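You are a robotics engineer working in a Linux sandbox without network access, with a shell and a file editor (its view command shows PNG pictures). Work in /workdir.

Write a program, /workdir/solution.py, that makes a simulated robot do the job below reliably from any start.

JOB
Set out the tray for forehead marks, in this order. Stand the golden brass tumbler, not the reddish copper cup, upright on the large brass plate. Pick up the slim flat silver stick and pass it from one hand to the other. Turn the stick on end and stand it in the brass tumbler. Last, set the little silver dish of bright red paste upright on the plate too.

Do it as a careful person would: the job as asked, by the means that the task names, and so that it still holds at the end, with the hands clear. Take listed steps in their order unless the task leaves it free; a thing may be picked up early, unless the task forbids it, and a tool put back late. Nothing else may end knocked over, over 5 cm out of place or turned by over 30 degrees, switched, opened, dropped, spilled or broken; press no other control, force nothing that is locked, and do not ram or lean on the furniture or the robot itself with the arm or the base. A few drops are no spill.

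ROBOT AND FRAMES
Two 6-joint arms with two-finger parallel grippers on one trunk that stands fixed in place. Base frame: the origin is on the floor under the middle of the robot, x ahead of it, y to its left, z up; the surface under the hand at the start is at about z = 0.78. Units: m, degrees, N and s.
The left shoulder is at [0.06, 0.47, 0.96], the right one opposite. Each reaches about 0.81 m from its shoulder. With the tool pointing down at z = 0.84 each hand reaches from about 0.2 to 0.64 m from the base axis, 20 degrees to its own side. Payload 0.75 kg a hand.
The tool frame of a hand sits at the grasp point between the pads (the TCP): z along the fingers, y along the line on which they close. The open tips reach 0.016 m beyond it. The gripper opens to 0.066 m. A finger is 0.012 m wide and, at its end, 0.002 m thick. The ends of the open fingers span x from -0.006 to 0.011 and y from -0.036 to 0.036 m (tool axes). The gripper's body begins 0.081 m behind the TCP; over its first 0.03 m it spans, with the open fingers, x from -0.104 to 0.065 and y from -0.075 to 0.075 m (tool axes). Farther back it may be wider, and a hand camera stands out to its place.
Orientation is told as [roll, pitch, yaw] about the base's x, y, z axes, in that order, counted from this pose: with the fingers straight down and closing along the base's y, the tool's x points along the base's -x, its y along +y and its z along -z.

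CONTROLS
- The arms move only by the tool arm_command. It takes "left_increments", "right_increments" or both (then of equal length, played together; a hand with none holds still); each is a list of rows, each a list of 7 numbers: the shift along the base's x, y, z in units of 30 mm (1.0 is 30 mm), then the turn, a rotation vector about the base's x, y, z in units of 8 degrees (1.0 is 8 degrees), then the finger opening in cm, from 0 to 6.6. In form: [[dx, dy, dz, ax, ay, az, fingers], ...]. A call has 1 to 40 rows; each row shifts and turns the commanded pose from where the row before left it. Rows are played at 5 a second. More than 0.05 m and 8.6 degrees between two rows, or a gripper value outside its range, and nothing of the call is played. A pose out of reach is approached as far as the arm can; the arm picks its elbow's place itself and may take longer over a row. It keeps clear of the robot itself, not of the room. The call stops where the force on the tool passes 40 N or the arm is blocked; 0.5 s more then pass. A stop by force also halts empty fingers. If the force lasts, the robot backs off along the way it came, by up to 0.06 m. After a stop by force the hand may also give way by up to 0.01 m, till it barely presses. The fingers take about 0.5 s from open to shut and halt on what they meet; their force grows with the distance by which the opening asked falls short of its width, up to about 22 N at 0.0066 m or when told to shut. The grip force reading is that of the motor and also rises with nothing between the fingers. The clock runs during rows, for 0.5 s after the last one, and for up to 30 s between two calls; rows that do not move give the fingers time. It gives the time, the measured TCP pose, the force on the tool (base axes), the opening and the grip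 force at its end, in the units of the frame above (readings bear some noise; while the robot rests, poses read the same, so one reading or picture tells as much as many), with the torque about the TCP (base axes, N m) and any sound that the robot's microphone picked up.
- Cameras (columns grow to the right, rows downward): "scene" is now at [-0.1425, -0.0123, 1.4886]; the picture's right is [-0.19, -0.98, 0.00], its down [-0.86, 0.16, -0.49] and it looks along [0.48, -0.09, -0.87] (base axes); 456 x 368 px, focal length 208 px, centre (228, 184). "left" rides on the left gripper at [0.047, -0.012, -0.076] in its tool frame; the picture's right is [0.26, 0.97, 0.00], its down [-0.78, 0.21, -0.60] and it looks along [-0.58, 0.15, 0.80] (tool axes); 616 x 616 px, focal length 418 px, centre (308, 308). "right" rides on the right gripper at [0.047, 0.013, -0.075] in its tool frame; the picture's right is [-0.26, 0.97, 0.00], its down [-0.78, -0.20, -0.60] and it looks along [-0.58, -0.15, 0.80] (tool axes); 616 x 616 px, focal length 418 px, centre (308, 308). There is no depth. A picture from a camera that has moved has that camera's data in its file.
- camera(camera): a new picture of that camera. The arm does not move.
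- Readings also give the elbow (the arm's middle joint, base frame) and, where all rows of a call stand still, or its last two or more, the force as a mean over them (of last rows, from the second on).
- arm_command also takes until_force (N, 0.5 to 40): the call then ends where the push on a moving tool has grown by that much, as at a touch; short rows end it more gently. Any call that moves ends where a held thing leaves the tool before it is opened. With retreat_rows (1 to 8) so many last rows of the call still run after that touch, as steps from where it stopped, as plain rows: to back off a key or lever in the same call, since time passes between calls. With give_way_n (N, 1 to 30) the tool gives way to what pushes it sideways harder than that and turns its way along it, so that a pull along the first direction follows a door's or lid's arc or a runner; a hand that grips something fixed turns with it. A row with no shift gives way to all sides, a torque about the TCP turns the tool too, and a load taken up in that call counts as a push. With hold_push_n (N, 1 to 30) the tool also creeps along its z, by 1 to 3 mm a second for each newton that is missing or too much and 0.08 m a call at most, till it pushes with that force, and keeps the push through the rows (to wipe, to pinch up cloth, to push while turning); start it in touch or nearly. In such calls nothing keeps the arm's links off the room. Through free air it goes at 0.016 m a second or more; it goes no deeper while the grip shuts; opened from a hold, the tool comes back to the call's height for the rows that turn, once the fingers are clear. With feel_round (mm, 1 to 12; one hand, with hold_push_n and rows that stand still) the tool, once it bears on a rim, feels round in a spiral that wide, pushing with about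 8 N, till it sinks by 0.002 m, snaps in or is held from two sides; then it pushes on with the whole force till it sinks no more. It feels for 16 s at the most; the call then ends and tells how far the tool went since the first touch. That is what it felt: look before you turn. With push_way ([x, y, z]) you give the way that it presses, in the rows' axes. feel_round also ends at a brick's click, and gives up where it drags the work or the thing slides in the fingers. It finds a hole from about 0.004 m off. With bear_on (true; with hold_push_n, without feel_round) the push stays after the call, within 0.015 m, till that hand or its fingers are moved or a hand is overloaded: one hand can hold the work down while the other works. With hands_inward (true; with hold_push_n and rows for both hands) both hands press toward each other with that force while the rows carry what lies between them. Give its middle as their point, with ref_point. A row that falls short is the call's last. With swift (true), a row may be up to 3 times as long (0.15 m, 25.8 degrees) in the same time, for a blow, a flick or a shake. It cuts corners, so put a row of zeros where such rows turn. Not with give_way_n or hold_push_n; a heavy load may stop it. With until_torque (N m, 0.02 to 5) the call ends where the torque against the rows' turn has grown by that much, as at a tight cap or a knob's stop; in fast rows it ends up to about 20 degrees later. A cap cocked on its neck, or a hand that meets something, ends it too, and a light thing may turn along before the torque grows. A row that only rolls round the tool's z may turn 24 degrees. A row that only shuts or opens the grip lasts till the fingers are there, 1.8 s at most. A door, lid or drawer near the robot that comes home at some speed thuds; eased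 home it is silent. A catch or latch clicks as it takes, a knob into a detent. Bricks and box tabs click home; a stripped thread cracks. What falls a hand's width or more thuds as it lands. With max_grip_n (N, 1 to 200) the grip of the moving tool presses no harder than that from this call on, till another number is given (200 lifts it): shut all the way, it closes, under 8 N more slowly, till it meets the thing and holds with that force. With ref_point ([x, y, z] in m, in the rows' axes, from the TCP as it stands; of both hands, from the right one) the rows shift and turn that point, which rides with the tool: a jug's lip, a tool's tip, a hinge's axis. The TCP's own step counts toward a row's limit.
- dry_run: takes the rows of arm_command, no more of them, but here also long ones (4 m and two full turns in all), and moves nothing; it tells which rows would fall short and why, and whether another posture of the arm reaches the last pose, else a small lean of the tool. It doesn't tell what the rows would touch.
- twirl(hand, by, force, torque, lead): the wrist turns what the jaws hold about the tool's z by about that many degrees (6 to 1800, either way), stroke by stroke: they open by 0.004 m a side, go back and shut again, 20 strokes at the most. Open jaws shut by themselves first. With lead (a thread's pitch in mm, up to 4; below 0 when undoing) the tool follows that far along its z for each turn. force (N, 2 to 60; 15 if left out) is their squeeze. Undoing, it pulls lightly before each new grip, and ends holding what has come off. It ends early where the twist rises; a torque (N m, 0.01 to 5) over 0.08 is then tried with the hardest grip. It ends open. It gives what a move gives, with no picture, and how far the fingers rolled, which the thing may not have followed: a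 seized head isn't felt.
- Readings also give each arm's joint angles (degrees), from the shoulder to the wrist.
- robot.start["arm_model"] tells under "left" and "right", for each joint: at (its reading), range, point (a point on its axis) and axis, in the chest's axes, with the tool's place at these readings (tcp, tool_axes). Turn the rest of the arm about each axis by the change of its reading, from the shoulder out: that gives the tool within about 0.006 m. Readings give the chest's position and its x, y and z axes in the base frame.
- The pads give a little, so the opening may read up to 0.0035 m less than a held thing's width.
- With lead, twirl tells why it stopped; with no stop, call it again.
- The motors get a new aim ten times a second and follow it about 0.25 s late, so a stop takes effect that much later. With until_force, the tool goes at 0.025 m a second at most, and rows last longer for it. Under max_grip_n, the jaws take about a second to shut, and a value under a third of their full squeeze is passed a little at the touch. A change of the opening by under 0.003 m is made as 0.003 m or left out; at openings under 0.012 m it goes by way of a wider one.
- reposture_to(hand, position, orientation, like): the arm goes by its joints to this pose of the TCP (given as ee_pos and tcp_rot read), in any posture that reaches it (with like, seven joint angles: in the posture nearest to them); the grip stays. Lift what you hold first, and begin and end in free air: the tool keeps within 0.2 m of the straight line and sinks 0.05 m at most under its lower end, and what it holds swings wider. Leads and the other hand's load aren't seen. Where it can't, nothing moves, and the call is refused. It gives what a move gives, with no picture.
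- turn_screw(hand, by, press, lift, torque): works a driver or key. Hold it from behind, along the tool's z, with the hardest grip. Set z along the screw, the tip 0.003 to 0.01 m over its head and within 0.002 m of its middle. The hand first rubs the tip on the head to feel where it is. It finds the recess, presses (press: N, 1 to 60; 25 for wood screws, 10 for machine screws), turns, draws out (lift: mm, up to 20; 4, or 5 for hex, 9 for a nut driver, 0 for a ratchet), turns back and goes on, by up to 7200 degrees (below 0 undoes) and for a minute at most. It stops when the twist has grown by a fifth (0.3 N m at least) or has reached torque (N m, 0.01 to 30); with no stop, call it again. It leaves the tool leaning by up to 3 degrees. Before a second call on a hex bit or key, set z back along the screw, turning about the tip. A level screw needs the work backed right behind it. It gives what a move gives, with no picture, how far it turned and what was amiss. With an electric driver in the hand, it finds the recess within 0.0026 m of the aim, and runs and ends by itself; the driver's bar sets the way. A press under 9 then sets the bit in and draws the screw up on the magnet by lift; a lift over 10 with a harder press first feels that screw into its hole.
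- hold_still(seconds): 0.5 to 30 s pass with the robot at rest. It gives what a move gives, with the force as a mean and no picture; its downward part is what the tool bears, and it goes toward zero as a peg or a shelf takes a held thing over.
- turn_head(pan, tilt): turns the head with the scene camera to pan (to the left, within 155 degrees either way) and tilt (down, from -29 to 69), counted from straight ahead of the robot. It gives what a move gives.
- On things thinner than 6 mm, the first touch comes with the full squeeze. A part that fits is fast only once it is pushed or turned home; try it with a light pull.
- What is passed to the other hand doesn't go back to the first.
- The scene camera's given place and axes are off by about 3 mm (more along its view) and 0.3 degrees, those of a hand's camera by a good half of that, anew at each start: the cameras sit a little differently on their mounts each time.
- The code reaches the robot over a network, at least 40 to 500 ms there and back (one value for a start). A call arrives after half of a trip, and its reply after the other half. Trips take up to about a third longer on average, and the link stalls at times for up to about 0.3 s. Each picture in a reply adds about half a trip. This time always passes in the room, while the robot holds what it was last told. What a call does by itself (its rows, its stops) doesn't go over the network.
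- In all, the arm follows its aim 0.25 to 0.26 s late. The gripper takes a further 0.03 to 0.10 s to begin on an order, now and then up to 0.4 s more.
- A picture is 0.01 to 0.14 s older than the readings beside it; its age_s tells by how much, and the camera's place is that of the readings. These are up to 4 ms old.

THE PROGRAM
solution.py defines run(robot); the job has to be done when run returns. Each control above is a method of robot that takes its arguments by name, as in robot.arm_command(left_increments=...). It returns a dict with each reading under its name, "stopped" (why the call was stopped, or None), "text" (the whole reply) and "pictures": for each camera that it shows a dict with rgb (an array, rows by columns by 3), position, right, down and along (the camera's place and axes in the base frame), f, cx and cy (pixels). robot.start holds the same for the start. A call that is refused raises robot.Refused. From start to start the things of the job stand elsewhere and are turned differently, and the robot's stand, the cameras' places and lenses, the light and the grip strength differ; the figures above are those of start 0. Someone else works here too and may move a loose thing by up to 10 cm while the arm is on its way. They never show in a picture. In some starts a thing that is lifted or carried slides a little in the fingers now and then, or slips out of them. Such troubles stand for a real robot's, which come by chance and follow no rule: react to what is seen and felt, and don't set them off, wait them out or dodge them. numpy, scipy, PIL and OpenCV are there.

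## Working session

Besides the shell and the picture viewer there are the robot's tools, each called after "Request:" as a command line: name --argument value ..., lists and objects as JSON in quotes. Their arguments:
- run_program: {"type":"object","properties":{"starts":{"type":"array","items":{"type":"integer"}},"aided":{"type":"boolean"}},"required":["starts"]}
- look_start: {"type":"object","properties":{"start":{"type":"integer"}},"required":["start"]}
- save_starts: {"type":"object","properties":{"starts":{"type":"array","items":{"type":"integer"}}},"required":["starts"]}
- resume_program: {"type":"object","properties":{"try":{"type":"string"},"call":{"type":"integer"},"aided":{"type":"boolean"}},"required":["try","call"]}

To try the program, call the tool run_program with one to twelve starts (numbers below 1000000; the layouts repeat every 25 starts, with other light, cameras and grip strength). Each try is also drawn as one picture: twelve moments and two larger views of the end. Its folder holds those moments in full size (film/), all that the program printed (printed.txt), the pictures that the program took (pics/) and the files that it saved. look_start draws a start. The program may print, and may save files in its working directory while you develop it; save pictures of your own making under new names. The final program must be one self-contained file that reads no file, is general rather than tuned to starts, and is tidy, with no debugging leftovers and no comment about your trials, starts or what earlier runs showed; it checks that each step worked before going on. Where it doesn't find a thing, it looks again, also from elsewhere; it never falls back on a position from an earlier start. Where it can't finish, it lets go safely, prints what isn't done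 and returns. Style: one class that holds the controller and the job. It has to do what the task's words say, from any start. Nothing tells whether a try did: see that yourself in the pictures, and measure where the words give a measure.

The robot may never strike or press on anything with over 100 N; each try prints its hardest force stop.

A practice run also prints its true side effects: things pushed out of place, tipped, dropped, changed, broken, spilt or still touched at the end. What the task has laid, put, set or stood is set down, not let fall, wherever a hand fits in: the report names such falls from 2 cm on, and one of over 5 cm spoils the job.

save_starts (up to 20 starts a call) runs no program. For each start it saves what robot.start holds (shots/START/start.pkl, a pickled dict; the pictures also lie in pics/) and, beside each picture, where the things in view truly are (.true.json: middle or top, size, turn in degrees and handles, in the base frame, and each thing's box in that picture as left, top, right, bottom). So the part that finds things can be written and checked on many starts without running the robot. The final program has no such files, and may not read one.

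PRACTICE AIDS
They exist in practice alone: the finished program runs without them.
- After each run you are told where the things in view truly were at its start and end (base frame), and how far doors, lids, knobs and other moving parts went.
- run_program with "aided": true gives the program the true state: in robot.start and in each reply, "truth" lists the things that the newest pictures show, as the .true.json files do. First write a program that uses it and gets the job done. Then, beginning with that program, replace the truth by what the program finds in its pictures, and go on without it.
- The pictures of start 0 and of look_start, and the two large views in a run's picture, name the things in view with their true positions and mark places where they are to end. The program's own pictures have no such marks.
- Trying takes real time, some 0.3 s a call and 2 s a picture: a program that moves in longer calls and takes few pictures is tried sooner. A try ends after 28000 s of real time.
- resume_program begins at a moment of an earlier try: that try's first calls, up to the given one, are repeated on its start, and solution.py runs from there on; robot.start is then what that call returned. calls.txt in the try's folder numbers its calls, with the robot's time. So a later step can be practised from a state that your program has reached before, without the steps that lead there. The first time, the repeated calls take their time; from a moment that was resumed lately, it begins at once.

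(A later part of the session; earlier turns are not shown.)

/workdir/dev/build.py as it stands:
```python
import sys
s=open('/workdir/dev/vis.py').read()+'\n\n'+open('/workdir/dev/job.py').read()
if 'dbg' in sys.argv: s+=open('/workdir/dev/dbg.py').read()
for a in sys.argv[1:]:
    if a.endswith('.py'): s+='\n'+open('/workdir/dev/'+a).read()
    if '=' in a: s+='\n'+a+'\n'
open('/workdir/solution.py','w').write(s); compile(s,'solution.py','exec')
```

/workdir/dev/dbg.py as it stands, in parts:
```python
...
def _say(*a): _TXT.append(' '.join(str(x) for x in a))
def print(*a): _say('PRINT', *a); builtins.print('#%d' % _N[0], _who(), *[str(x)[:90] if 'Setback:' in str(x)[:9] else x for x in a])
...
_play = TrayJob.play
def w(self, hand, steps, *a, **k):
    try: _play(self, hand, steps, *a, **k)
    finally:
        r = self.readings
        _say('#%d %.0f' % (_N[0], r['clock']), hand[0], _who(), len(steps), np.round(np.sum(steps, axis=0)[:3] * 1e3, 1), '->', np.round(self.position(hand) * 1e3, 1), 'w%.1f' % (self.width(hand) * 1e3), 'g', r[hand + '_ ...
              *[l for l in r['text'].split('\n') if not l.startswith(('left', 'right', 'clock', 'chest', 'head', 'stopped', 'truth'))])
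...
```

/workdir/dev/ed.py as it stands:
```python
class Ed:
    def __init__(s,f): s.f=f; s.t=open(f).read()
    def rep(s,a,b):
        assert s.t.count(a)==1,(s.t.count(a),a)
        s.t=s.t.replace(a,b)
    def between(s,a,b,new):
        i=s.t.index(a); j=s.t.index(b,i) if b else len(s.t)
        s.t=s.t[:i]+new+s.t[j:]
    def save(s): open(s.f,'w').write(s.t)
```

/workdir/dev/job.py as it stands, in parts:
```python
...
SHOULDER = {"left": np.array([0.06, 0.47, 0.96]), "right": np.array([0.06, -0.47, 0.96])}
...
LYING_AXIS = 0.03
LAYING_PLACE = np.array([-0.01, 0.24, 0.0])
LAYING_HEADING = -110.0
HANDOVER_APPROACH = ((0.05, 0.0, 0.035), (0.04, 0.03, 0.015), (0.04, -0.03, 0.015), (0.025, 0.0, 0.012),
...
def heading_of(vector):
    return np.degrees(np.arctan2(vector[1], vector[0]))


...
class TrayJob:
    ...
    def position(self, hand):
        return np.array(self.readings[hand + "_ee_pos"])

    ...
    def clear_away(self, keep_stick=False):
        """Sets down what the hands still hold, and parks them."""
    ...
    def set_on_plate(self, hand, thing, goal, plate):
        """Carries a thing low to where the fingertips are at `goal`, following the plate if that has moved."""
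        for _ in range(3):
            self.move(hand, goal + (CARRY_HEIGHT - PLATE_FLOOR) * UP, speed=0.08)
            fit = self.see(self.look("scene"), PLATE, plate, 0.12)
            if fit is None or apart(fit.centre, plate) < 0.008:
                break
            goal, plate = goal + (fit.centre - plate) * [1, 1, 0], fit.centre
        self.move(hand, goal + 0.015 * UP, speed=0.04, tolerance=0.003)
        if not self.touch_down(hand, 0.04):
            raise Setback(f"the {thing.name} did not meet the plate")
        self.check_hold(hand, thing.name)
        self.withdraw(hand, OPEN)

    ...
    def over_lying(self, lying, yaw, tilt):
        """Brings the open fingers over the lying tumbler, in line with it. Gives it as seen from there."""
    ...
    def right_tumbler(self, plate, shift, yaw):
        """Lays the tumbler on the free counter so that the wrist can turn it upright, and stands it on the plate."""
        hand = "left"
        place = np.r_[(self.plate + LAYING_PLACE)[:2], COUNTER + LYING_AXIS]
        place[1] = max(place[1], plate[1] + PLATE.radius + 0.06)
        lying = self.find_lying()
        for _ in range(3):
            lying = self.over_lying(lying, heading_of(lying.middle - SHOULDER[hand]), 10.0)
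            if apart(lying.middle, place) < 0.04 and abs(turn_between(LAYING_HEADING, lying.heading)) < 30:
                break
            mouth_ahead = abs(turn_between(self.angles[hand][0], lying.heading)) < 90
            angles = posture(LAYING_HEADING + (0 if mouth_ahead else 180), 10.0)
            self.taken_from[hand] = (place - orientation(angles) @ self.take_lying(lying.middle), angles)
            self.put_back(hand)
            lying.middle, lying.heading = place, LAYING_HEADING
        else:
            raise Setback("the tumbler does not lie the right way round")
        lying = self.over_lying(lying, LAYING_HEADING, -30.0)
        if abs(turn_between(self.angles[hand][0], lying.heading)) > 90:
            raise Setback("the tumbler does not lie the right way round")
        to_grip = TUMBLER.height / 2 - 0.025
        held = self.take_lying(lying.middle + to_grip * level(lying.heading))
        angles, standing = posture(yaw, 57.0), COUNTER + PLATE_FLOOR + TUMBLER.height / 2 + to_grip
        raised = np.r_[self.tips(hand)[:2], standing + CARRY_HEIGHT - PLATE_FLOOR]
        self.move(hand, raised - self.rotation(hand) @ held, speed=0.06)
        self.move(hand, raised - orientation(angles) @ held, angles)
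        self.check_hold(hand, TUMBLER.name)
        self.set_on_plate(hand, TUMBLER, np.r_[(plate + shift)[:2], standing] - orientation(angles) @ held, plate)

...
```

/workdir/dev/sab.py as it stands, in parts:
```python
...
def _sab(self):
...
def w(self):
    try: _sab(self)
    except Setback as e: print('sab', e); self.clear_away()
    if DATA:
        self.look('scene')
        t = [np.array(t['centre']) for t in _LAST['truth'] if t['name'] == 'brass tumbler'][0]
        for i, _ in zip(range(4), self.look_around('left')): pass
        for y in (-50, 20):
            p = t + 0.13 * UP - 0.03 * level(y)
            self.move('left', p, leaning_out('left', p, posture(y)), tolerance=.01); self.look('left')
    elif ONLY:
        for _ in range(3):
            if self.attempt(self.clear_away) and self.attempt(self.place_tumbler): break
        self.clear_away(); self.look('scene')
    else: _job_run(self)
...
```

Request:
run_program --starts '[0,4,7,12,16,19]' --aided true

```text
start 0: the program ran to its end; ended at 74 s after 52 calls; force stops 0; side effects: none; picture: runs/013_start0/film.png
truly, at the start (base frame, m): brass tumbler middle [0.329, 0.238, 0.826], turned -179.0 degrees; brass offering plate middle [0.319, 0.026, 0.792], turned 175.0 degrees; silver tilak stick middle [0.406, -0.168, 0.784], turned 171.0 degrees; kumkum paste dish middle [0.433, -0.273, 0.786], turned -27.0 degrees; steel water jug middle [0.55, 0.12, 0.843], turned -90.0 degrees; soap paste dish middle [0.51, 0.222, 0.787], turned -90.0 degrees; copper cup middle [0.54, 0.0, 0.818], turned -90.0 degrees; white tube rack middle [0.517, 0.425, 0.9], turned -88.0 degrees; sponge middle [0.55, -0.18, 0.796]; shallow white basket middle [0.517, 0.425, 0.953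], turned -88.0 degrees
truly, at the end (base frame, m): brass tumbler middle [0.302, 0.058, 0.831], turned -178.0 degrees; brass offering plate middle [0.319, 0.026, 0.792], turned 175.0 degrees; silver tilak stick middle [0.406, -0.168, 0.784], turned 171.0 degrees; kumkum paste dish middle [0.433, -0.273, 0.786], turned -27.0 degrees; white tube rack middle [0.517, 0.425, 0.9], turned -88.0 degrees; shallow white basket middle [0.517, 0.425, 0.953], turned -88.0 degrees; soap paste dish middle [0.51, 0.222, 0.787], turned -90.0 degrees; steel water jug middle [0.55, 0.12, 0.843], turned -90.0 degrees; sponge middle [0.55, -0.18, 0.796]
truly, parts that move: casket lid turns from 0 (shut) to 105 (open) degrees: -0 at the start, -0 to -0 on the way, -0 at the end
#8 run<run sab the tumbler is not where it was

start 4: the program ran to its end; ended at 255 s after 158 calls; force stops 3, the hardest at 42 N; side effects: brass tumbler tipped; picture: runs/013_start4/film.png
truly, at the start (base frame, m): brass tumbler middle [0.387, 0.193, 0.826], turned 105.0 degrees; brass offering plate middle [0.4, 0.0, 0.792], turned -90.0 degrees; silver tilak stick middle [0.317, -0.25, 0.784], turned -8.0 degrees; kumkum paste dish middle [0.467, -0.192, 0.786], turned 27.0 degrees; steel water jug middle [0.6, 0.12, 0.843], turned -90.0 degrees; soap paste dish middle [0.56, 0.222, 0.787], turned -90.0 degrees; copper cup middle [0.59, 0.0, 0.818], turned -90.0 degrees; white tube rack middle [0.567, 0.425, 0.9], turned -88.0 degrees; sponge middle [0.6, -0.18, 0.796]; shallow white basket middle [0.567, 0.425, 0.953], turned -88.0 degrees
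truly, at the end (base frame, m): brass tumbler middle [0.404, 0.257, 0.807], turned -23.0 degrees; brass offering plate middle [0.4, 0.0, 0.792], turned -90.0 degrees; silver tilak stick middle [0.317, -0.25, 0.784], turned -8.0 degrees; kumkum paste dish middle [0.467, -0.192, 0.786], turned 27.0 degrees; white tube rack middle [0.547, 0.441, 0.9], turned -69.0 degrees; shallow white basket middle [0.545, 0.43, 0.953], turned -69.0 degrees; soap paste dish middle [0.56, 0.222, 0.787], turned -90.0 degrees; steel water jug middle [0.6, 0.12, 0.843], turned -90.0 degrees; sponge middle [0.6, -0.18, 0.796]
truly, parts that move: top right drawer unit drawer slides from 0 (shut) to 470 (open) mm: 0 at the start, 0 to 0 on the way, 0 at the end; casket lid turns from 0 (shut) to 105 (open) degrees: -0 at the start, -0 to -0 on the way, -0 at the end; second right drawer unit drawer slides from 0 (shut) to 470 (open) mm: 0 at the start, 0 to 0 on the way, 0 at the end; third right drawer unit drawer slides from 0 (shut) to 470 (open) mm: 0 at the start, 0 to 0 on the way, 0 at the end
#14 _sab<run sabotage 4 -53
#109 attempt<run Setback: stopped in row 1 (left hand): the force on the tool passed its limit at 40 N (the
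#132 attempt<run Setback: stopped in row 2 (left hand): the force on the tool passed its limit at 42 N (the
#155 attempt<run Setback: stopped in row 2 (left hand): the force on the tool passed its limit at 40 N (the

start 7: the program ran to its end; ended at 271 s after 169 calls; force stops 0; side effects: none; picture: runs/013_start7/film.png
truly, at the start (base frame, m): brass tumbler middle [0.343, 0.147, 0.826], turned -170.0 degrees; brass offering plate middle [0.395, -0.04, 0.792], turned -179.0 degrees; silver tilak stick middle [0.312, -0.239, 0.784], turned 105.0 degrees; kumkum paste dish middle [0.49, -0.287, 0.786], turned 58.0 degrees; steel water jug middle [0.6, 0.07, 0.843], turned -90.0 degrees; soap paste dish middle [0.56, 0.172, 0.787], turned -90.0 degrees; copper cup middle [0.59, -0.05, 0.818], turned -90.0 degrees; white tube rack middle [0.568, 0.375, 0.9], turned -88.0 degrees; sponge middle [0.6, -0.23, 0.796]; shallow white basket middle [0.568, 0.375, 0.953], turned -88.0 degrees
truly, at the end (base frame, m): brass tumbler middle [0.351, -0.013, 0.831], turned -44.0 degrees; brass offering plate middle [0.395, -0.04, 0.792], turned -179.0 degrees; silver tilak stick middle [0.312, -0.239, 0.784], turned 105.0 degrees; kumkum paste dish middle [0.49, -0.287, 0.786], turned 58.0 degrees; white tube rack middle [0.568, 0.375, 0.9], turned -88.0 degrees; shallow white basket middle [0.568, 0.375, 0.953], turned -88.0 degrees; soap paste dish middle [0.56, 0.172, 0.787], turned -90.0 degrees; sponge middle [0.6, -0.23, 0.796]; steel water jug middle [0.6, 0.07, 0.843], turned -90.0 degrees
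truly, parts that move: top right drawer unit drawer slides from 0 (shut) to 470 (open) mm: 0 at the start, 0 to 0 on the way, 0 at the end; second right drawer unit drawer slides from 0 (shut) to 470 (open) mm: 0 at the start, 0 to 0 on the way, 0 at the end; casket lid turns from 0 (shut) to 105 (open) degrees: -0 at the start, -0 to -0 on the way, -0 at the end; alcove light switch rocker turns from -7 (shut) to 7 (open) degrees: 7 at the start, 7 to 7 on the way, 7 at the end
#18 _sab<run sabotage 4 -57

start 12: the program ran to its end; ended at 213 s after 156 calls; force stops 0; side effects: none; picture: runs/013_start12/film.png
truly, at the start (base frame, m): brass tumbler middle [0.423, 0.182, 0.826], turned -133.0 degrees; brass offering plate middle [0.4, 0.0, 0.792], turned -90.0 degrees; silver tilak stick middle [0.309, -0.227, 0.784], turned -78.0 degrees; kumkum paste dish middle [0.433, -0.195, 0.786], turned 169.0 degrees; steel water jug middle [0.6, 0.12, 0.843], turned -90.0 degrees; copper cup middle [0.59, 0.0, 0.818], turned -90.0 degrees; sponge middle [0.6, -0.18, 0.796]; soap paste dish middle [0.56, 0.222, 0.787], turned -90.0 degrees
truly, at the end (base frame, m): brass tumbler middle [0.372, 0.03, 0.831], turned 32.0 degrees; brass offering plate middle [0.4, 0.0, 0.792], turned -90.0 degrees; silver tilak stick middle [0.309, -0.227, 0.784], turned -78.0 degrees; kumkum paste dish middle [0.433, -0.195, 0.786], turned 169.0 degrees; white tube rack middle [0.568, 0.425, 0.9], turned -88.0 degrees; shallow white basket middle [0.568, 0.425, 0.953], turned -88.0 degrees; soap paste dish middle [0.56, 0.222, 0.787], turned -90.0 degrees; steel water jug middle [0.6, 0.12, 0.843], turned -90.0 degrees; sponge middle [0.6, -0.18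, 0.796]
truly, parts that move: top right drawer unit drawer slides from 0 (shut) to 470 (open) mm: 0 at the start, 0 to 0 on the way, 0 at the end; casket lid turns from 0 (shut) to 105 (open) degrees: -0 at the start, -0 to -0 on the way, -0 at the end; alcove light switch rocker turns from -7 (shut) to 7 (open) degrees: 7 at the start, 7 to 7 on the way, 7 at the end; second right drawer unit drawer slides from 0 (shut) to 470 (open) mm: 0 at the start, 0 to 0 on the way, 0 at the end
#17 _sab<run sabotage 2 -57

start 16: the program ran to its end; ended at 57 s after 47 calls; force stops 0; side effects: none; picture: runs/013_start16/film.png
truly, at the start (base frame, m): brass tumbler middle [0.394, 0.239, 0.826], turned 121.0 degrees; brass offering plate middle [0.4, 0.05, 0.792], turned -90.0 degrees; silver tilak stick middle [0.395, -0.142, 0.784], turned -92.0 degrees; kumkum paste dish middle [0.492, -0.132, 0.786], turned -178.0 degrees; sponge middle [0.6, -0.13, 0.796]; copper cup middle [0.59, 0.05, 0.818], turned -90.0 degrees; steel water jug middle [0.6, 0.17, 0.843], turned -90.0 degrees
truly, at the end (base frame, m): brass tumbler middle [0.377, 0.079, 0.831], turned 124.0 degrees; brass offering plate middle [0.4, 0.05, 0.792], turned -90.0 degrees; silver tilak stick middle [0.395, -0.142, 0.784], turned -92.0 degrees; kumkum paste dish middle [0.492, -0.132, 0.786], turned -178.0 degrees; white tube rack middle [0.567, 0.475, 0.9], turned -88.0 degrees; shallow white basket middle [0.567, 0.475, 0.953], turned -88.0 degrees; soap paste dish middle [0.56, 0.272, 0.787], turned -90.0 degrees; steel water jug middle [0.6, 0.17, 0.843], turned -90.0 degrees; sponge middle [0.6, -0.13, 0.796]
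truly, parts that move: top right drawer unit drawer slides from 0 (shut) to 470 (open) mm: 0 at the start, 0 to 0 on the way, 0 at the end; casket lid turns from 0 (shut) to 105 (open) degrees: -0 at the start, -0 to -0 on the way, -0 at the end; second right drawer unit drawer slides from 0 (shut) to 470 (open) mm: 0 at the start, 0 to 0 on the way, 0 at the end
#8 run<run sab the tumbler is not where it was

start 19: the program ran to its end; ended at 213 s after 155 calls; force stops 0; side effects: none; picture: runs/013_start19/film.png
truly, at the start (base frame, m): brass tumbler middle [0.317, 0.28, 0.826], turned -77.0 degrees; brass offering plate middle [0.35, 0.05, 0.792], turned -90.0 degrees; silver tilak stick middle [0.263, -0.186, 0.784], turned -64.0 degrees; kumkum paste dish middle [0.439, -0.16, 0.786], turned -143.0 degrees; steel water jug middle [0.55, 0.17, 0.843], turned -90.0 degrees; soap paste dish middle [0.51, 0.272, 0.787], turned -90.0 degrees; copper cup middle [0.54, 0.05, 0.818], turned -90.0 degrees; white tube rack middle [0.517, 0.475, 0.9], turned -88.0 degrees; shallow white basket middle [0.517, 0.475, 0.953], turned -88.0 degrees; sponge middle [0.55, -0.13, 0.796]; alcove light switch rocker middle [0.69, 0.232, 1.263], turned to 7.0 degrees (shut -7.0, open 7.0)
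truly, at the end (base frame, m): brass tumbler middle [0.324, 0.074, 0.831], turned 67.0 degrees; brass offering plate middle [0.35, 0.05, 0.792], turned -90.0 degrees; silver tilak stick middle [0.263, -0.186, 0.784], turned -64.0 degrees; kumkum paste dish middle [0.439, -0.16, 0.786], turned -143.0 degrees; white tube rack middle [0.517, 0.475, 0.9], turned -88.0 degrees; shallow white basket middle [0.517, 0.475, 0.953], turned -88.0 degrees; soap paste dish middle [0.51, 0.272, 0.787], turned -90.0 degrees; steel water jug middle [0.55, 0.17, 0.843], turned -90.0 degrees; sponge middle [0.55, -0.13, 0.796]; copper cup middle [0.54, 0.05, 0.818], turned -90.0 degrees
truly, parts that move: alcove light switch rocker turns from -7 (shut) to 7 (open) degrees: 7 at the start, 7 to 7 on the way, 7 at the end; casket lid turns from 0 (shut) to 105 (open) degrees: -0 at the start, -0 to -0 on the way, -0 at the end; top right drawer unit drawer slides from 0 (shut) to 470 (open) mm: 0 at the start, 0 to 0 on the way, 0 at the end
#14 _sab<run sabotage 2 -85
```

```bash
cd /workdir; grep -v touch_down runs/013_start4/dbg.txt | sed -n '/PIC 15 /,/#115 /p' | cut -c1-150 | sed 's/  */ /g' | tail -48; ls runs/013_start4 runs/013_start4/film
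```

```text
#126 193 l move<park 10 [-116.6 195. 11.2] -> [ 276.4 264.7 1056.9] w65.8 g 0.0 F [7.2, -7.7, 2.7] stops so far: 1, the hardest at 40 N
 PIC 28 scene views<find_lying
 spot_lying {middle=[0.4116 0.2629 0.81 ] heading=429.147 rise=0.032 score=1.073}
#128 200 l move<over_lying 22 [ 161.7 67.7 -102.6] -> [433.2 335.8 954.5] w65.8 g 0.0 F [-15.3, 3.6, -3.2] stops so far: 1, the hardest at 40 N
#129 201 l move<over_lying 2 [ 4.9 -3.4 -0.2] -> [438.5 333.6 954. ] w65.4 g 0.1 F [-2.2, 1.2, 2.6] stops so far: 1, the hardest at 40 N
 PIC 29 left over_lying<right_tumbler
 spot_lying {middle=[0.4122 0.2553 0.8042] heading=73.317 rise=0.052 score=0.779}
#131 204 l move<over_lying 6 [-12.4 -31.8 -44. ] -> [441.7 297.4 943.7] w64.6 g 0.1 F [13.4, -2.9, 35.8] stops so far: 1, the hardest at 40 N
#132 205 l move<over_lying 4 [-15.6 4.4 -33.7] -> [441. 296.4 944.6] w65.8 g 0.1 F [-2.4, 0.7, -0.7] stopped in row 2 (left hand): the force on the
PRINT Setback: stopped in row 2 (left hand): the force on the tool passed its limit at 42 N (the readings are from after the stop); the commanded pose
#133 207 l move<park 4 [ 1.8 -0.6 41.7] -> [441.5 295.7 986.8] w65.8 g 0.1 F [-16.3, 4.9, -6.3] stops so far: 2, the hardest at 42 N
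#134 212 l move<park 22 [-168.5 -25.7 69.2] -> [ 279.8 268. 1054.2] w65.8 g 0.0 F [9.4, -8.9, 3.2] stops so far: 2, the hardest at 42 N
 PIC 30 scene views<seek
 spot_round plate ([0.4082 0.0092 0.8025], 0.816)
 fit_round plate {centre=[0.4069 0.0049 0.8021] support=0.917}
 PIC 31 scene views<seek
 spot_round tumbler ([0.6972 0.3554 0.872 ], 0.606)
#137 215 l move<look_around 5 [-16.8 -68. -8.2] -> [ 257.8 205.5 1048.5] w65.8 g 0.0 F [-6.4, 10.9, -6.6] stops so far: 2, the hardest at 42 N
 PIC 32 left look_around<views
 spot_round tumbler ([0.226 0.1389 0.872 ], 0.447)
#139 217 l move<look_around 7 [115.2 -5.5 -2.5] -> [ 373.6 197.6 1044.9] w65.8 g 0.1 F [-13.0, 10.3, -8.4] stops so far: 2, the hardest at 42 N
 PIC 33 left look_around<views
 spot_round tumbler ([0.4419 0.0982 0.872 ], 0.437)
#141 221 l move<look_around 12 [-210.6 2.4 1.1] -> [ 166.3 196.8 1044.5] w65.8 g 0.1 F [6.3, -12.5, 6.2] stops so far: 2, the hardest at 42 N
 PIC 34 left look_around<views
 spot_round tumbler ([0.1891 0.1023 0.872 ], 0.498)
#143 224 l move<look_around 9 [ 96.7 -126.8 1.5] -> [ 259.9 72.5 1047.6] w65.8 g 0.1 F [-9.4, 16.7, -9.0] stops so far: 2, the hardest at 42 N
 PIC 35 left look_around<views
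 spot_round tumbler ([0.224 0.0293 0.872 ], 0.355)
#145 228 l move<look_around 14 [ 3.1 247.5 -1.6] -> [ 267.5 317.3 1046.7] w65.8 g 0.0 F [8.8, -8.3, 3.8] stops so far: 2, the hardest at 42 N
 PIC 36 left look_around<views
 spot_round tumbler ([0.3726 0.2752 0.872 ], 0.202)
#147 232 l move<look_around 15 [ 123.5 -244.9 -0.6] -> [ 387.1 76.4 1044.3] w65.8 g 0.0 F [-13.7, 17.9, -9.5] stops so far: 2, the hardest at 42 
 PIC 37 left look_around<views
 spot_round tumbler ([ 0.4741 -0.0236 0.872 ], 0.392)
#149 235 l move<park 10 [-114.1 193.6 11.7] -> [ 275.4 264. 1057.4] w65.8 g 0.0 F [8.9, -10.3, 4.6] stops so far: 2, the hardest at 42 N
 PIC 38 scene views<find_lying
 spot_lying {middle=[0.4114 0.2632 0.81 ] heading=429.324 rise=0.026 score=1.060}
#151 242 l move<over_lying 22 [ 162.3 68.8 -103.1] -> [432.1 336.7 955.3] w65.8 g 0.1 F [-15.0, 2.5, -3.0] stops so far: 2, the hardest at 42 N
#152 243 l move<over_lying 2 [ 5.6 -3.9 -1. ] -> [437.5 334.5 954.2] w65.6 g 0.0 F [-9.8, 3.3, -0.1] stops so far: 2, the hardest at 42 N
 PIC 39 left over_lying<right_tumbler
 spot_lying {middle=[0.412 0.2553 0.8051] heading=73.450 rise=0.073 score=0.787}
#154 247 l move<over_lying 6 [-11.6 -32.7 -44.2] -> [442.7 295.6 942.8] w65.8 g 0.0 F [13.7, -5.5, 36.0] stops so far: 2, the hardest at 42 N
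#155 248 l move<over_lying 4 [-16.8 6.2 -32.8] -> [442.6 295.1 943.5] w65.8 g 0.1 F [-6.5, 2.7, -0.6] stopped in row 2 (left hand): the force on the
PRINT Setback: stopped in row 2 (left hand): the force on the tool passed its limit at 40 N (the readings are from after the stop); the commanded pose
#156 249 l move<park 4 [ 1.8 -0.6 42.8] -> [443.7 295. 987.5] w65.8 g 0.1 F [-14.8, 5.7, -4.7] stops so far: 3, the hardest at 42 N
#157 254 l move<park 22 [-170.7 -25. 68.5] -> [ 277.9 266.5 1054. ] w65.8 g 0.1 F [10.7, -8.7, 3.7] stops so far: 3, the hardest at 42 N
 PIC 40 scene run<run
runs/013_start4:
calls.txt
dbg.txt
film
film.png
log.pkl
pics
printed.txt
solution.py

runs/013_start4/film:
00_0s.png
01_11s.png
02_31s.png
03_47s.png
04_66s.png
05_91s.png
06_120s.png
07_149s.png
08_170s.png
09_193s.png
10_224s.png
11_255s.png
```

View /workdir/runs/013_start4/film.png

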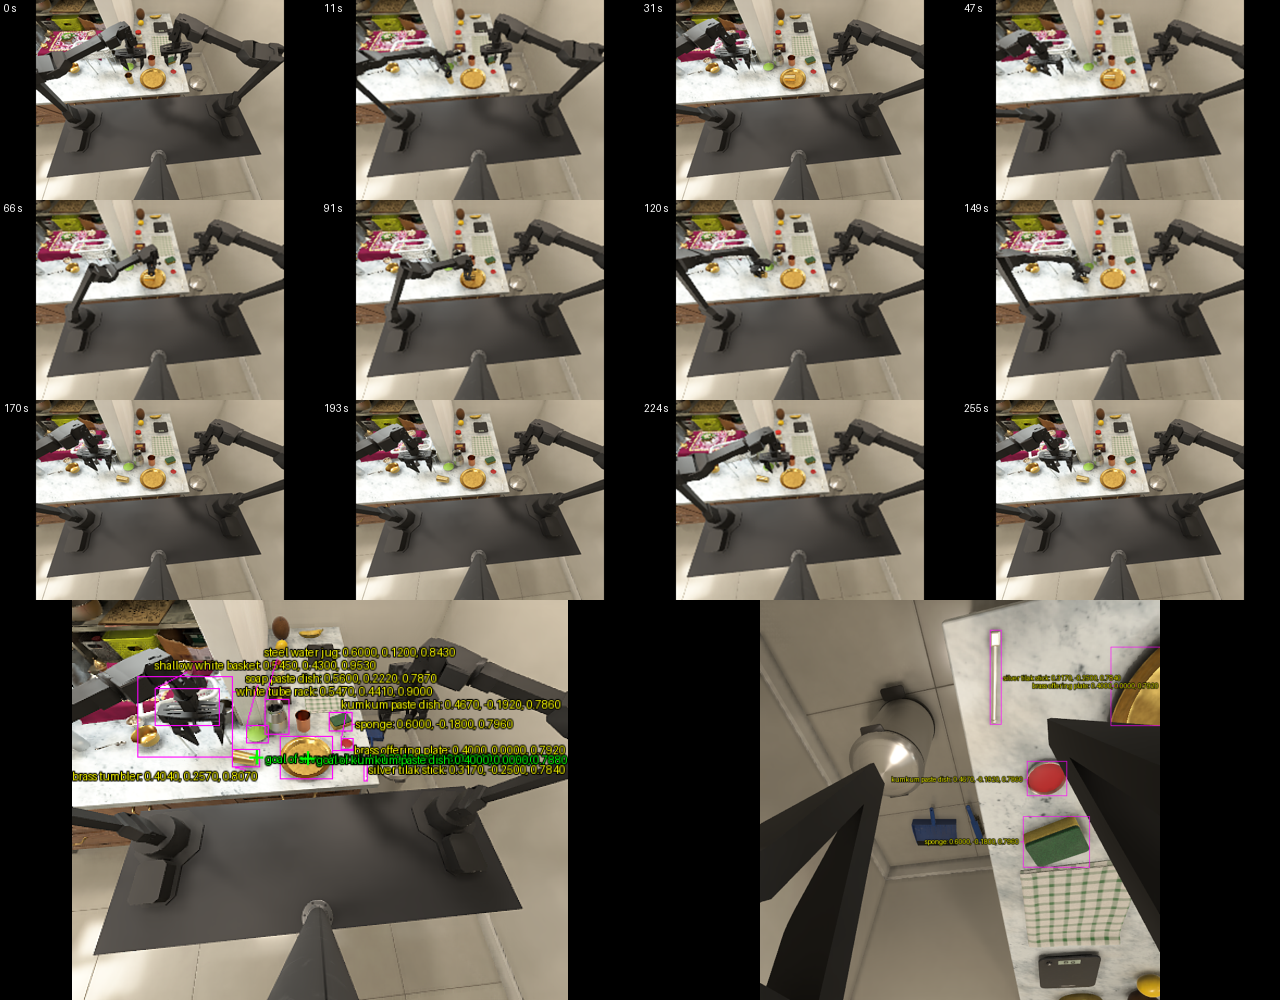

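```bash
cd /workdir/dev; python3 - <<'E'
from ed import Ed
e=Ed('job.py')
e.rep("LAYING_PLACE = np.array([-0.01, 0.24, 0.0])\nLAYING_HEADING = -110.0","LAYING_PLACE = np.array([-0.045, 0.23, 0.0])\nLAYING_HEADING = -70.0")
e.rep("lying = self.over_lying(lying, heading_of(lying.middle - SHOULDER[hand]), 10.0)","lying = self.over_lying(lying, -5.0, 10.0)")
e.save()
d=Ed('dbg.py')
d.rep("    try: _play(self, hand, steps, *a, **k)\n    finally:\n        r = self.readings\n","""    p0 = self.position(hand)
    try: _play(self, hand, steps, *a, **k)
    finally:
        r = self.readings
        if np.linalg.norm(p0 + np.sum(steps, axis=0)[:3] - self.position(hand)) > 0.045: _say('SHORT', r['text'][:1500].replace('\\n', ' | '))
""")
d.save()
s=Ed('sab.py')
s.rep("    try: _sab(self)\n    except Setback as e: print('sab', e); self.clear_away()\n","""    for _ in range(3):
        try: _sab(self); break
        except Setback as e:
            print('sab', e); self.clear_away()
            if 'where it was' not in str(e): break
""")
s.save()
E
python3 build.py dbg sab.py DATA=0 ONLY=1 SEED=2 "KINDS=[0,1,2,3,4]"
```

```text
(no output)
```

Request:
run_program --starts '[0,3,4,9,11,17,18,21]' --aided true

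```text
start 0: the program ran to its end; ended at 329 s after 213 calls; force stops 0; side effects: none; picture: runs/014_start0/film.png
truly, at the start (base frame, m): brass tumbler middle [0.329, 0.238, 0.826], turned -179.0 degrees; brass offering plate middle [0.319, 0.026, 0.792], turned 175.0 degrees; silver tilak stick middle [0.406, -0.168, 0.784], turned 171.0 degrees; kumkum paste dish middle [0.433, -0.273, 0.786], turned -27.0 degrees; steel water jug middle [0.55, 0.12, 0.843], turned -90.0 degrees; soap paste dish middle [0.51, 0.222, 0.787], turned -90.0 degrees; copper cup middle [0.54, 0.0, 0.818], turned -90.0 degrees; white tube rack middle [0.517, 0.425, 0.9], turned -88.0 degrees; sponge middle [0.55, -0.18, 0.796]; shallow white basket middle [0.517, 0.425, 0.953], turned -88.0 degrees
truly, at the end (base frame, m): brass tumbler middle [0.291, 0.069, 0.831], turned -147.0 degrees; brass offering plate middle [0.319, 0.026, 0.792], turned 175.0 degrees; silver tilak stick middle [0.406, -0.168, 0.784], turned 171.0 degrees; kumkum paste dish middle [0.433, -0.273, 0.786], turned -27.0 degrees; white tube rack middle [0.517, 0.425, 0.9], turned -88.0 degrees; shallow white basket middle [0.517, 0.425, 0.953], turned -88.0 degrees; soap paste dish middle [0.51, 0.222, 0.787], turned -90.0 degrees; steel water jug middle [0.55, 0.12, 0.843], turned -90.0 degrees; sponge middle [0.55, -0.18, 0.796]; copper cup middle [0.54, 0.0, 0.818], turned -90.0 degrees
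truly, parts that move: casket lid turns from 0 (shut) to 105 (open) degrees: -0 at the start, -0 to -0 on the way, -0 at the end; top right drawer unit drawer slides from 0 (shut) to 470 (open) mm: 0 at the start, 0 to 0 on the way, 0 at the end
#14 _sab<run sabotage 1 -89
#15 run<run sab stopped in row 7 (left hand): the held thing left the tool; the commanded pose is now the measured one
#129 attempt<run Setback: stopped in row 3 (left hand): the held thing left the tool; the commanded pose is

start 3: the program ran to its end; ended at 75 s after 46 calls; force stops 0; side effects: brass tumbler tipped; brass tumbler was let fall 4 cm into its place; picture: runs/014_start3/film.png
truly, at the start (base frame, m): brass tumbler middle [0.378, 0.205, 0.826], turned 84.0 degrees; brass offering plate middle [0.304, 0.03, 0.792], turned 6.0 degrees; silver tilak stick middle [0.229, -0.199, 0.784], turned 90.0 degrees; kumkum paste dish middle [0.398, -0.164, 0.786], turned 157.0 degrees; steel water jug middle [0.55, 0.17, 0.843], turned -90.0 degrees; copper cup middle [0.54, 0.05, 0.818], turned -90.0 degrees; soap paste dish middle [0.51, 0.272, 0.787], turned -90.0 degrees; white tube rack middle [0.518, 0.475, 0.9], turned -88.0 degrees; shallow white basket middle [0.518, 0.475, 0.953], turned -88.0 degrees; sponge middle [0.55, -0.13, 0.796]
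truly, at the end (base frame, m): brass tumbler middle [0.295, 0.08, 0.812], turned -96.0 degrees; brass offering plate middle [0.304, 0.03, 0.792], turned 6.0 degrees; silver tilak stick middle [0.229, -0.199, 0.784], turned 90.0 degrees; kumkum paste dish middle [0.398, -0.164, 0.786], turned 157.0 degrees; white tube rack middle [0.518, 0.475, 0.9], turned -88.0 degrees; shallow white basket middle [0.518, 0.475, 0.953], turned -88.0 degrees; soap paste dish middle [0.51, 0.272, 0.787], turned -90.0 degrees; steel water jug middle [0.55, 0.17, 0.843], turned -90.0 degrees; sponge middle [0.55, -0.13, 0.796]; copper cup middle [0.54, 0.05, 0.818], turned -90.0 degrees
truly, parts that move: casket lid turns from 0 (shut) to 105 (open) degrees: -0 at the start, -0 to -0 on the way, -0 at the end; top right drawer unit drawer slides from 0 (shut) to 470 (open) mm: 0 at the start, 0 to 0 on the way, 0 at the end
#18 _sab<run sabotage 0 8
#29 attempt<run Setback: the tumbler is not where it was
#36 attempt<run Setback: the tumbler is not where it was
#43 attempt<run Setback: the tumbler is not where it was

start 4: the program ran to its end; ended at 272 s after 185 calls; force stops 0; side effects: none; picture: runs/014_start4/film.png
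truly, at the start (base frame, m): brass tumbler middle [0.387, 0.193, 0.826], turned 105.0 degrees; brass offering plate middle [0.4, 0.0, 0.792], turned -90.0 degrees; silver tilak stick middle [0.317, -0.25, 0.784], turned -8.0 degrees; kumkum paste dish middle [0.467, -0.192, 0.786], turned 27.0 degrees; steel water jug middle [0.6, 0.12, 0.843], turned -90.0 degrees; soap paste dish middle [0.56, 0.222, 0.787], turned -90.0 degrees; copper cup middle [0.59, 0.0, 0.818], turned -90.0 degrees; white tube rack middle [0.567, 0.425, 0.9], turned -88.0 degrees; sponge middle [0.6, -0.18, 0.796]; shallow white basket middle [0.567, 0.425, 0.953], turned -88.0 degrees
truly, at the end (base frame, m): brass tumbler middle [0.4, 0.03, 0.831], turned -71.0 degrees; brass offering plate middle [0.4, 0.0, 0.792], turned -90.0 degrees; silver tilak stick middle [0.317, -0.25, 0.784], turned -8.0 degrees; kumkum paste dish middle [0.467, -0.192, 0.786], turned 27.0 degrees; white tube rack middle [0.567, 0.425, 0.9], turned -88.0 degrees; shallow white basket middle [0.567, 0.425, 0.953], turned -88.0 degrees; soap paste dish middle [0.56, 0.222, 0.787], turned -90.0 degrees; steel water jug middle [0.6, 0.12, 0.843], turned -90.0 degrees; sponge middle [0.6, -0.18, 0.796]
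truly, parts that move: top right drawer unit drawer slides from 0 (shut) to 470 (open) mm: 0 at the start, 0 to 0 on the way, 0 at the end; casket lid turns from 0 (shut) to 105 (open) degrees: -0 at the start, -0 to -0 on the way, -0 at the end; second right drawer unit drawer slides from 0 (shut) to 470 (open) mm: 0 at the start, 0 to 0 on the way, 0 at the end; third right drawer unit drawer slides from 0 (shut) to 470 (open) mm: 0 at the start, 0 to 0 on the way, 0 at the end
#7 run<run sab the tumbler is not where it was
#25 _sab<run sabotage 1 -72

start 9: the program ran to its end; ended at 266 s after 185 calls; force stops 0; side effects: none; picture: runs/014_start9/film.png
truly, at the start (base frame, m): brass tumbler middle [0.459, 0.359, 0.826], turned 94.0 degrees; brass offering plate middle [0.45, 0.05, 0.792], turned -90.0 degrees; silver tilak stick middle [0.458, -0.186, 0.784], turned 115.0 degrees; kumkum paste dish middle [0.538, -0.176, 0.786], turned 105.0 degrees; steel water jug middle [0.65, 0.17, 0.843], turned -90.0 degrees; soap paste dish middle [0.61, 0.272, 0.787], turned -90.0 degrees; copper cup middle [0.64, 0.05, 0.818], turned -90.0 degrees
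truly, at the end (base frame, m): brass tumbler middle [0.398, 0.076, 0.831], turned 78.0 degrees; brass offering plate middle [0.393, 0.017, 0.792], turned -91.0 degrees; silver tilak stick middle [0.458, -0.186, 0.784], turned 115.0 degrees; kumkum paste dish middle [0.538, -0.176, 0.786], turned 105.0 degrees; white tube rack middle [0.617, 0.475, 0.9], turned -88.0 degrees; shallow white basket middle [0.617, 0.475, 0.953], turned -88.0 degrees; soap paste dish middle [0.61, 0.272, 0.787], turned -90.0 degrees
truly, parts that move: top right drawer unit drawer slides from 0 (shut) to 470 (open) mm: 0 at the start, 0 to 0 on the way, 0 at the end; casket lid turns from 0 (shut) to 105 (open) degrees: -0 at the start, -0 to -0 on the way, -0 at the end; second right drawer unit drawer slides from 0 (shut) to 470 (open) mm: 0 at the start, 0 to 0 on the way, 0 at the end; alcove light switch rocker turns from -7 (shut) to 7 (open) degrees: 7 at the start, 7 to 7 on the way, 7 at the end; third right drawer unit drawer slides from 0 (shut) to 470 (open) mm: 0 at the start, 0 to 0 on the way, 0 at the end
#18 _sab<run sabotage 3 -15

start 11: the program ran to its end; ended at 107 s after 75 calls; force stops 0; side effects: brass tumbler tipped; brass tumbler was dropped, not set down; brass tumbler was let fall 5 cm into its place; picture: runs/014_start11/film.png
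truly, at the start (base frame, m): brass tumbler middle [0.291, 0.128, 0.826], turned 122.0 degrees; brass offering plate middle [0.4, -0.05, 0.792], turned -90.0 degrees; silver tilak stick middle [0.369, -0.289, 0.784], turned 100.0 degrees; kumkum paste dish middle [0.478, -0.32, 0.786], turned -110.0 degrees; sponge middle [0.6, -0.23, 0.796]; copper cup middle [0.59, -0.05, 0.818], turned -90.0 degrees; steel water jug middle [0.6, 0.07, 0.843], turned -90.0 degrees; soap paste dish middle [0.56, 0.172, 0.787], turned -90.0 degrees; white tube rack middle [0.568, 0.375, 0.9], turned -88.0 degrees; shallow white basket middle [0.568, 0.375, 0.953], turned -88.0 degrees
truly, at the end (base frame, m): brass tumbler middle [0.341, 0.004, 0.821], turned -160.0 degrees; brass offering plate middle [0.4, -0.05, 0.792], turned -90.0 degrees; silver tilak stick middle [0.369, -0.289, 0.784], turned 100.0 degrees; kumkum paste dish middle [0.478, -0.32, 0.786], turned -110.0 degrees; white tube rack middle [0.568, 0.375, 0.9], turned -88.0 degrees; shallow white basket middle [0.568, 0.375, 0.953], turned -88.0 degrees; soap paste dish middle [0.56, 0.172, 0.787], turned -90.0 degrees; sponge middle [0.6, -0.23, 0.796]; steel water jug middle [0.6, 0.07, 0.843], turned -90.0 degrees
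truly, parts that move: top right drawer unit drawer slides from 0 (shut) to 470 (open) mm: 0 at the start, 0 to 0 on the way, 0 at the end; second right drawer unit drawer slides from 0 (shut) to 470 (open) mm: 0 at the start, 0 to 0 on the way, 0 at the end
#23 _sab<run sabotage 1 -15
#35 attempt<run Setback: the tumbler is not where it was
#65 attempt<run Setback: the fingers did not get the tumbler
#72 attempt<run Setback: the tumbler is not where it was

start 17: the program ran to its end; ended at 73 s after 54 calls; force stops 0; side effects: none; picture: runs/014_start17/film.png
truly, at the start (base frame, m): brass tumbler middle [0.382, 0.245, 0.826], turned -175.0 degrees; brass offering plate middle [0.343, -0.036, 0.792], turned -87.0 degrees; silver tilak stick middle [0.32, -0.299, 0.784], turned -77.0 degrees; kumkum paste dish middle [0.504, -0.24, 0.786], turned 85.0 degrees; steel water jug middle [0.6, 0.07, 0.843], turned -90.0 degrees; soap paste dish middle [0.56, 0.172, 0.787], turned -90.0 degrees; copper cup middle [0.59, -0.05, 0.818], turned -90.0 degrees; white tube rack middle [0.567, 0.375, 0.9], turned -88.0 degrees; shallow white basket middle [0.567, 0.375, 0.953], turned -88.0 degrees
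truly, at the end (base frame, m): brass tumbler middle [0.319, -0.026, 0.831], turned -169.0 degrees; brass offering plate middle [0.343, -0.036, 0.792], turned -87.0 degrees; silver tilak stick middle [0.32, -0.299, 0.784], turned -77.0 degrees; kumkum paste dish middle [0.504, -0.24, 0.786], turned 85.0 degrees; white tube rack middle [0.567, 0.375, 0.9], turned -88.0 degrees; shallow white basket middle [0.567, 0.375, 0.953], turned -88.0 degrees; sponge middle [0.6, -0.23, 0.796]; soap paste dish middle [0.56, 0.172, 0.787], turned -90.0 degrees
truly, parts that move: top right drawer unit drawer slides from 0 (shut) to 470 (open) mm: 0 at the start, 0 to 0 on the way, 0 at the end; second right drawer unit drawer slides from 0 (shut) to 470 (open) mm: 0 at the start, 0 to 0 on the way, 0 at the end
#13 run<run sab stopped in row 6 (left hand): the held thing left the tool; the commanded pose is now the measured one

start 18: the program ran to its end; ended at 96 s after 69 calls; force stops 0; side effects: brass tumbler tipped; brass tumbler was dropped, not set down; brass tumbler was let fall 5 cm into its place; picture: runs/014_start18/film.png
truly, at the start (base frame, m): brass tumbler middle [0.424, 0.301, 0.826], turned 162.0 degrees; brass offering plate middle [0.45, 0.0, 0.792], turned -90.0 degrees; silver tilak stick middle [0.411, -0.221, 0.784], turned -108.0 degrees; kumkum paste dish middle [0.49, -0.265, 0.786], turned -126.0 degrees; white tube rack middle [0.617, 0.425, 0.9], turned -88.0 degrees; soap paste dish middle [0.61, 0.222, 0.787], turned -90.0 degrees; steel water jug middle [0.65, 0.12, 0.843], turned -90.0 degrees; shallow white basket middle [0.617, 0.425, 0.953], turned -88.0 degrees; copper cup middle [0.64, 0.0, 0.818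], turned -90.0 degrees
truly, at the end (base frame, m): brass tumbler middle [0.45, 0.087, 0.823], turned 124.0 degrees; brass offering plate middle [0.45, 0.0, 0.792], turned -90.0 degrees; silver tilak stick middle [0.411, -0.221, 0.784], turned -108.0 degrees; kumkum paste dish middle [0.49, -0.265, 0.786], turned -126.0 degrees; white tube rack middle [0.617, 0.425, 0.9], turned -88.0 degrees; shallow white basket middle [0.617, 0.425, 0.953], turned -88.0 degrees; soap paste dish middle [0.61, 0.222, 0.787], turned -90.0 degrees
truly, parts that move: top right drawer unit drawer slides from 0 (shut) to 470 (open) mm: 0 at the start, 0 to 0 on the way, 0 at the end; second right drawer unit drawer slides from 0 (shut) to 470 (open) mm: 0 at the start, 0 to 0 on the way, 0 at the end; casket lid turns from 0 (shut) to 105 (open) degrees: -0 at the start, -0 to -0 on the way, -0 at the end; alcove light switch rocker turns from -7 (shut) to 7 (open) degrees: 7 at the start, 7 to 7 on the way, 7 at the end
#16 _sab<run sabotage 1 -106
#36 attempt<run Setback: the tumbler is not where it was
#51 attempt<run Setback: the tumbler is not where it was
#66 attempt<run Setback: the tumbler is not where it was

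start 21: the program ran to its end; ended at 130 s after 84 calls; force stops 0; side effects: brass tumbler tipped; brass tumbler was dropped, not set down; brass tumbler was let fall 5 cm into its place; picture: runs/014_start21/film.png
truly, at the start (base frame, m): brass tumbler middle [0.278, 0.232, 0.826], turned 159.0 degrees; brass offering plate middle [0.424, 0.036, 0.792], turned 90.0 degrees; silver tilak stick middle [0.436, -0.226, 0.784], turned 164.0 degrees; kumkum paste dish middle [0.442, -0.126, 0.786], turned -92.0 degrees; white tube rack middle [0.568, 0.475, 0.9], turned -88.0 degrees; steel water jug middle [0.6, 0.17, 0.843], turned -90.0 degrees; shallow white basket middle [0.568, 0.475, 0.953], turned -88.0 degrees; soap paste dish middle [0.56, 0.272, 0.787], turned -90.0 degrees; copper cup middle [0.59, 0.05, 0.818], turned -90.0 degrees; alcove light switch rocker middle [0.74, 0.231, 1.263], turned to 7.0 degrees (shut -7.0, open 7.0); top right drawer unit drawer middle [0.493, 0.098, 0.659], slid to 0.0 (shut 0.0, open 0.47); steel water pot middle [0.686, 0.418, 0.813], turned -90.0 degrees
truly, at the end (base frame, m): brass tumbler middle [0.365, 0.11, 0.825], turned 157.0 degrees; brass offering plate middle [0.424, 0.036, 0.792], turned 90.0 degrees; silver tilak stick middle [0.436, -0.226, 0.784], turned 164.0 degrees; kumkum paste dish middle [0.442, -0.126, 0.786], turned -92.0 degrees; white tube rack middle [0.568, 0.475, 0.9], turned -88.0 degrees; shallow white basket middle [0.568, 0.475, 0.953], turned -88.0 degrees; soap paste dish middle [0.56, 0.272, 0.787], turned -90.0 degrees; steel water jug middle [0.6, 0.17, 0.843], turned -90.0 degrees; sponge middle [0.6, -0.13, 0.796]
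truly, parts that move: alcove light switch rocker turns from -7 (shut) to 7 (open) degrees: 7 at the start, 7 to 7 on the way, 7 at the end; top right drawer unit drawer slides from 0 (shut) to 470 (open) mm: 0 at the start, 0 to 0 on the way, 0 at the end; second right drawer unit drawer slides from 0 (shut) to 470 (open) mm: 0 at the start, 0 to 0 on the way, 0 at the end; casket lid turns from 0 (shut) to 105 (open) degrees: -0 at the start, -0 to -0 on the way, -0 at the end
#15 _sab<run sabotage 1 -70
#39 attempt<run Setback: the tumbler is not where it lay
#60 attempt<run Setback: the tumbler is not where it lay
#81 attempt<run Setback: the tumbler is not where it lay
```

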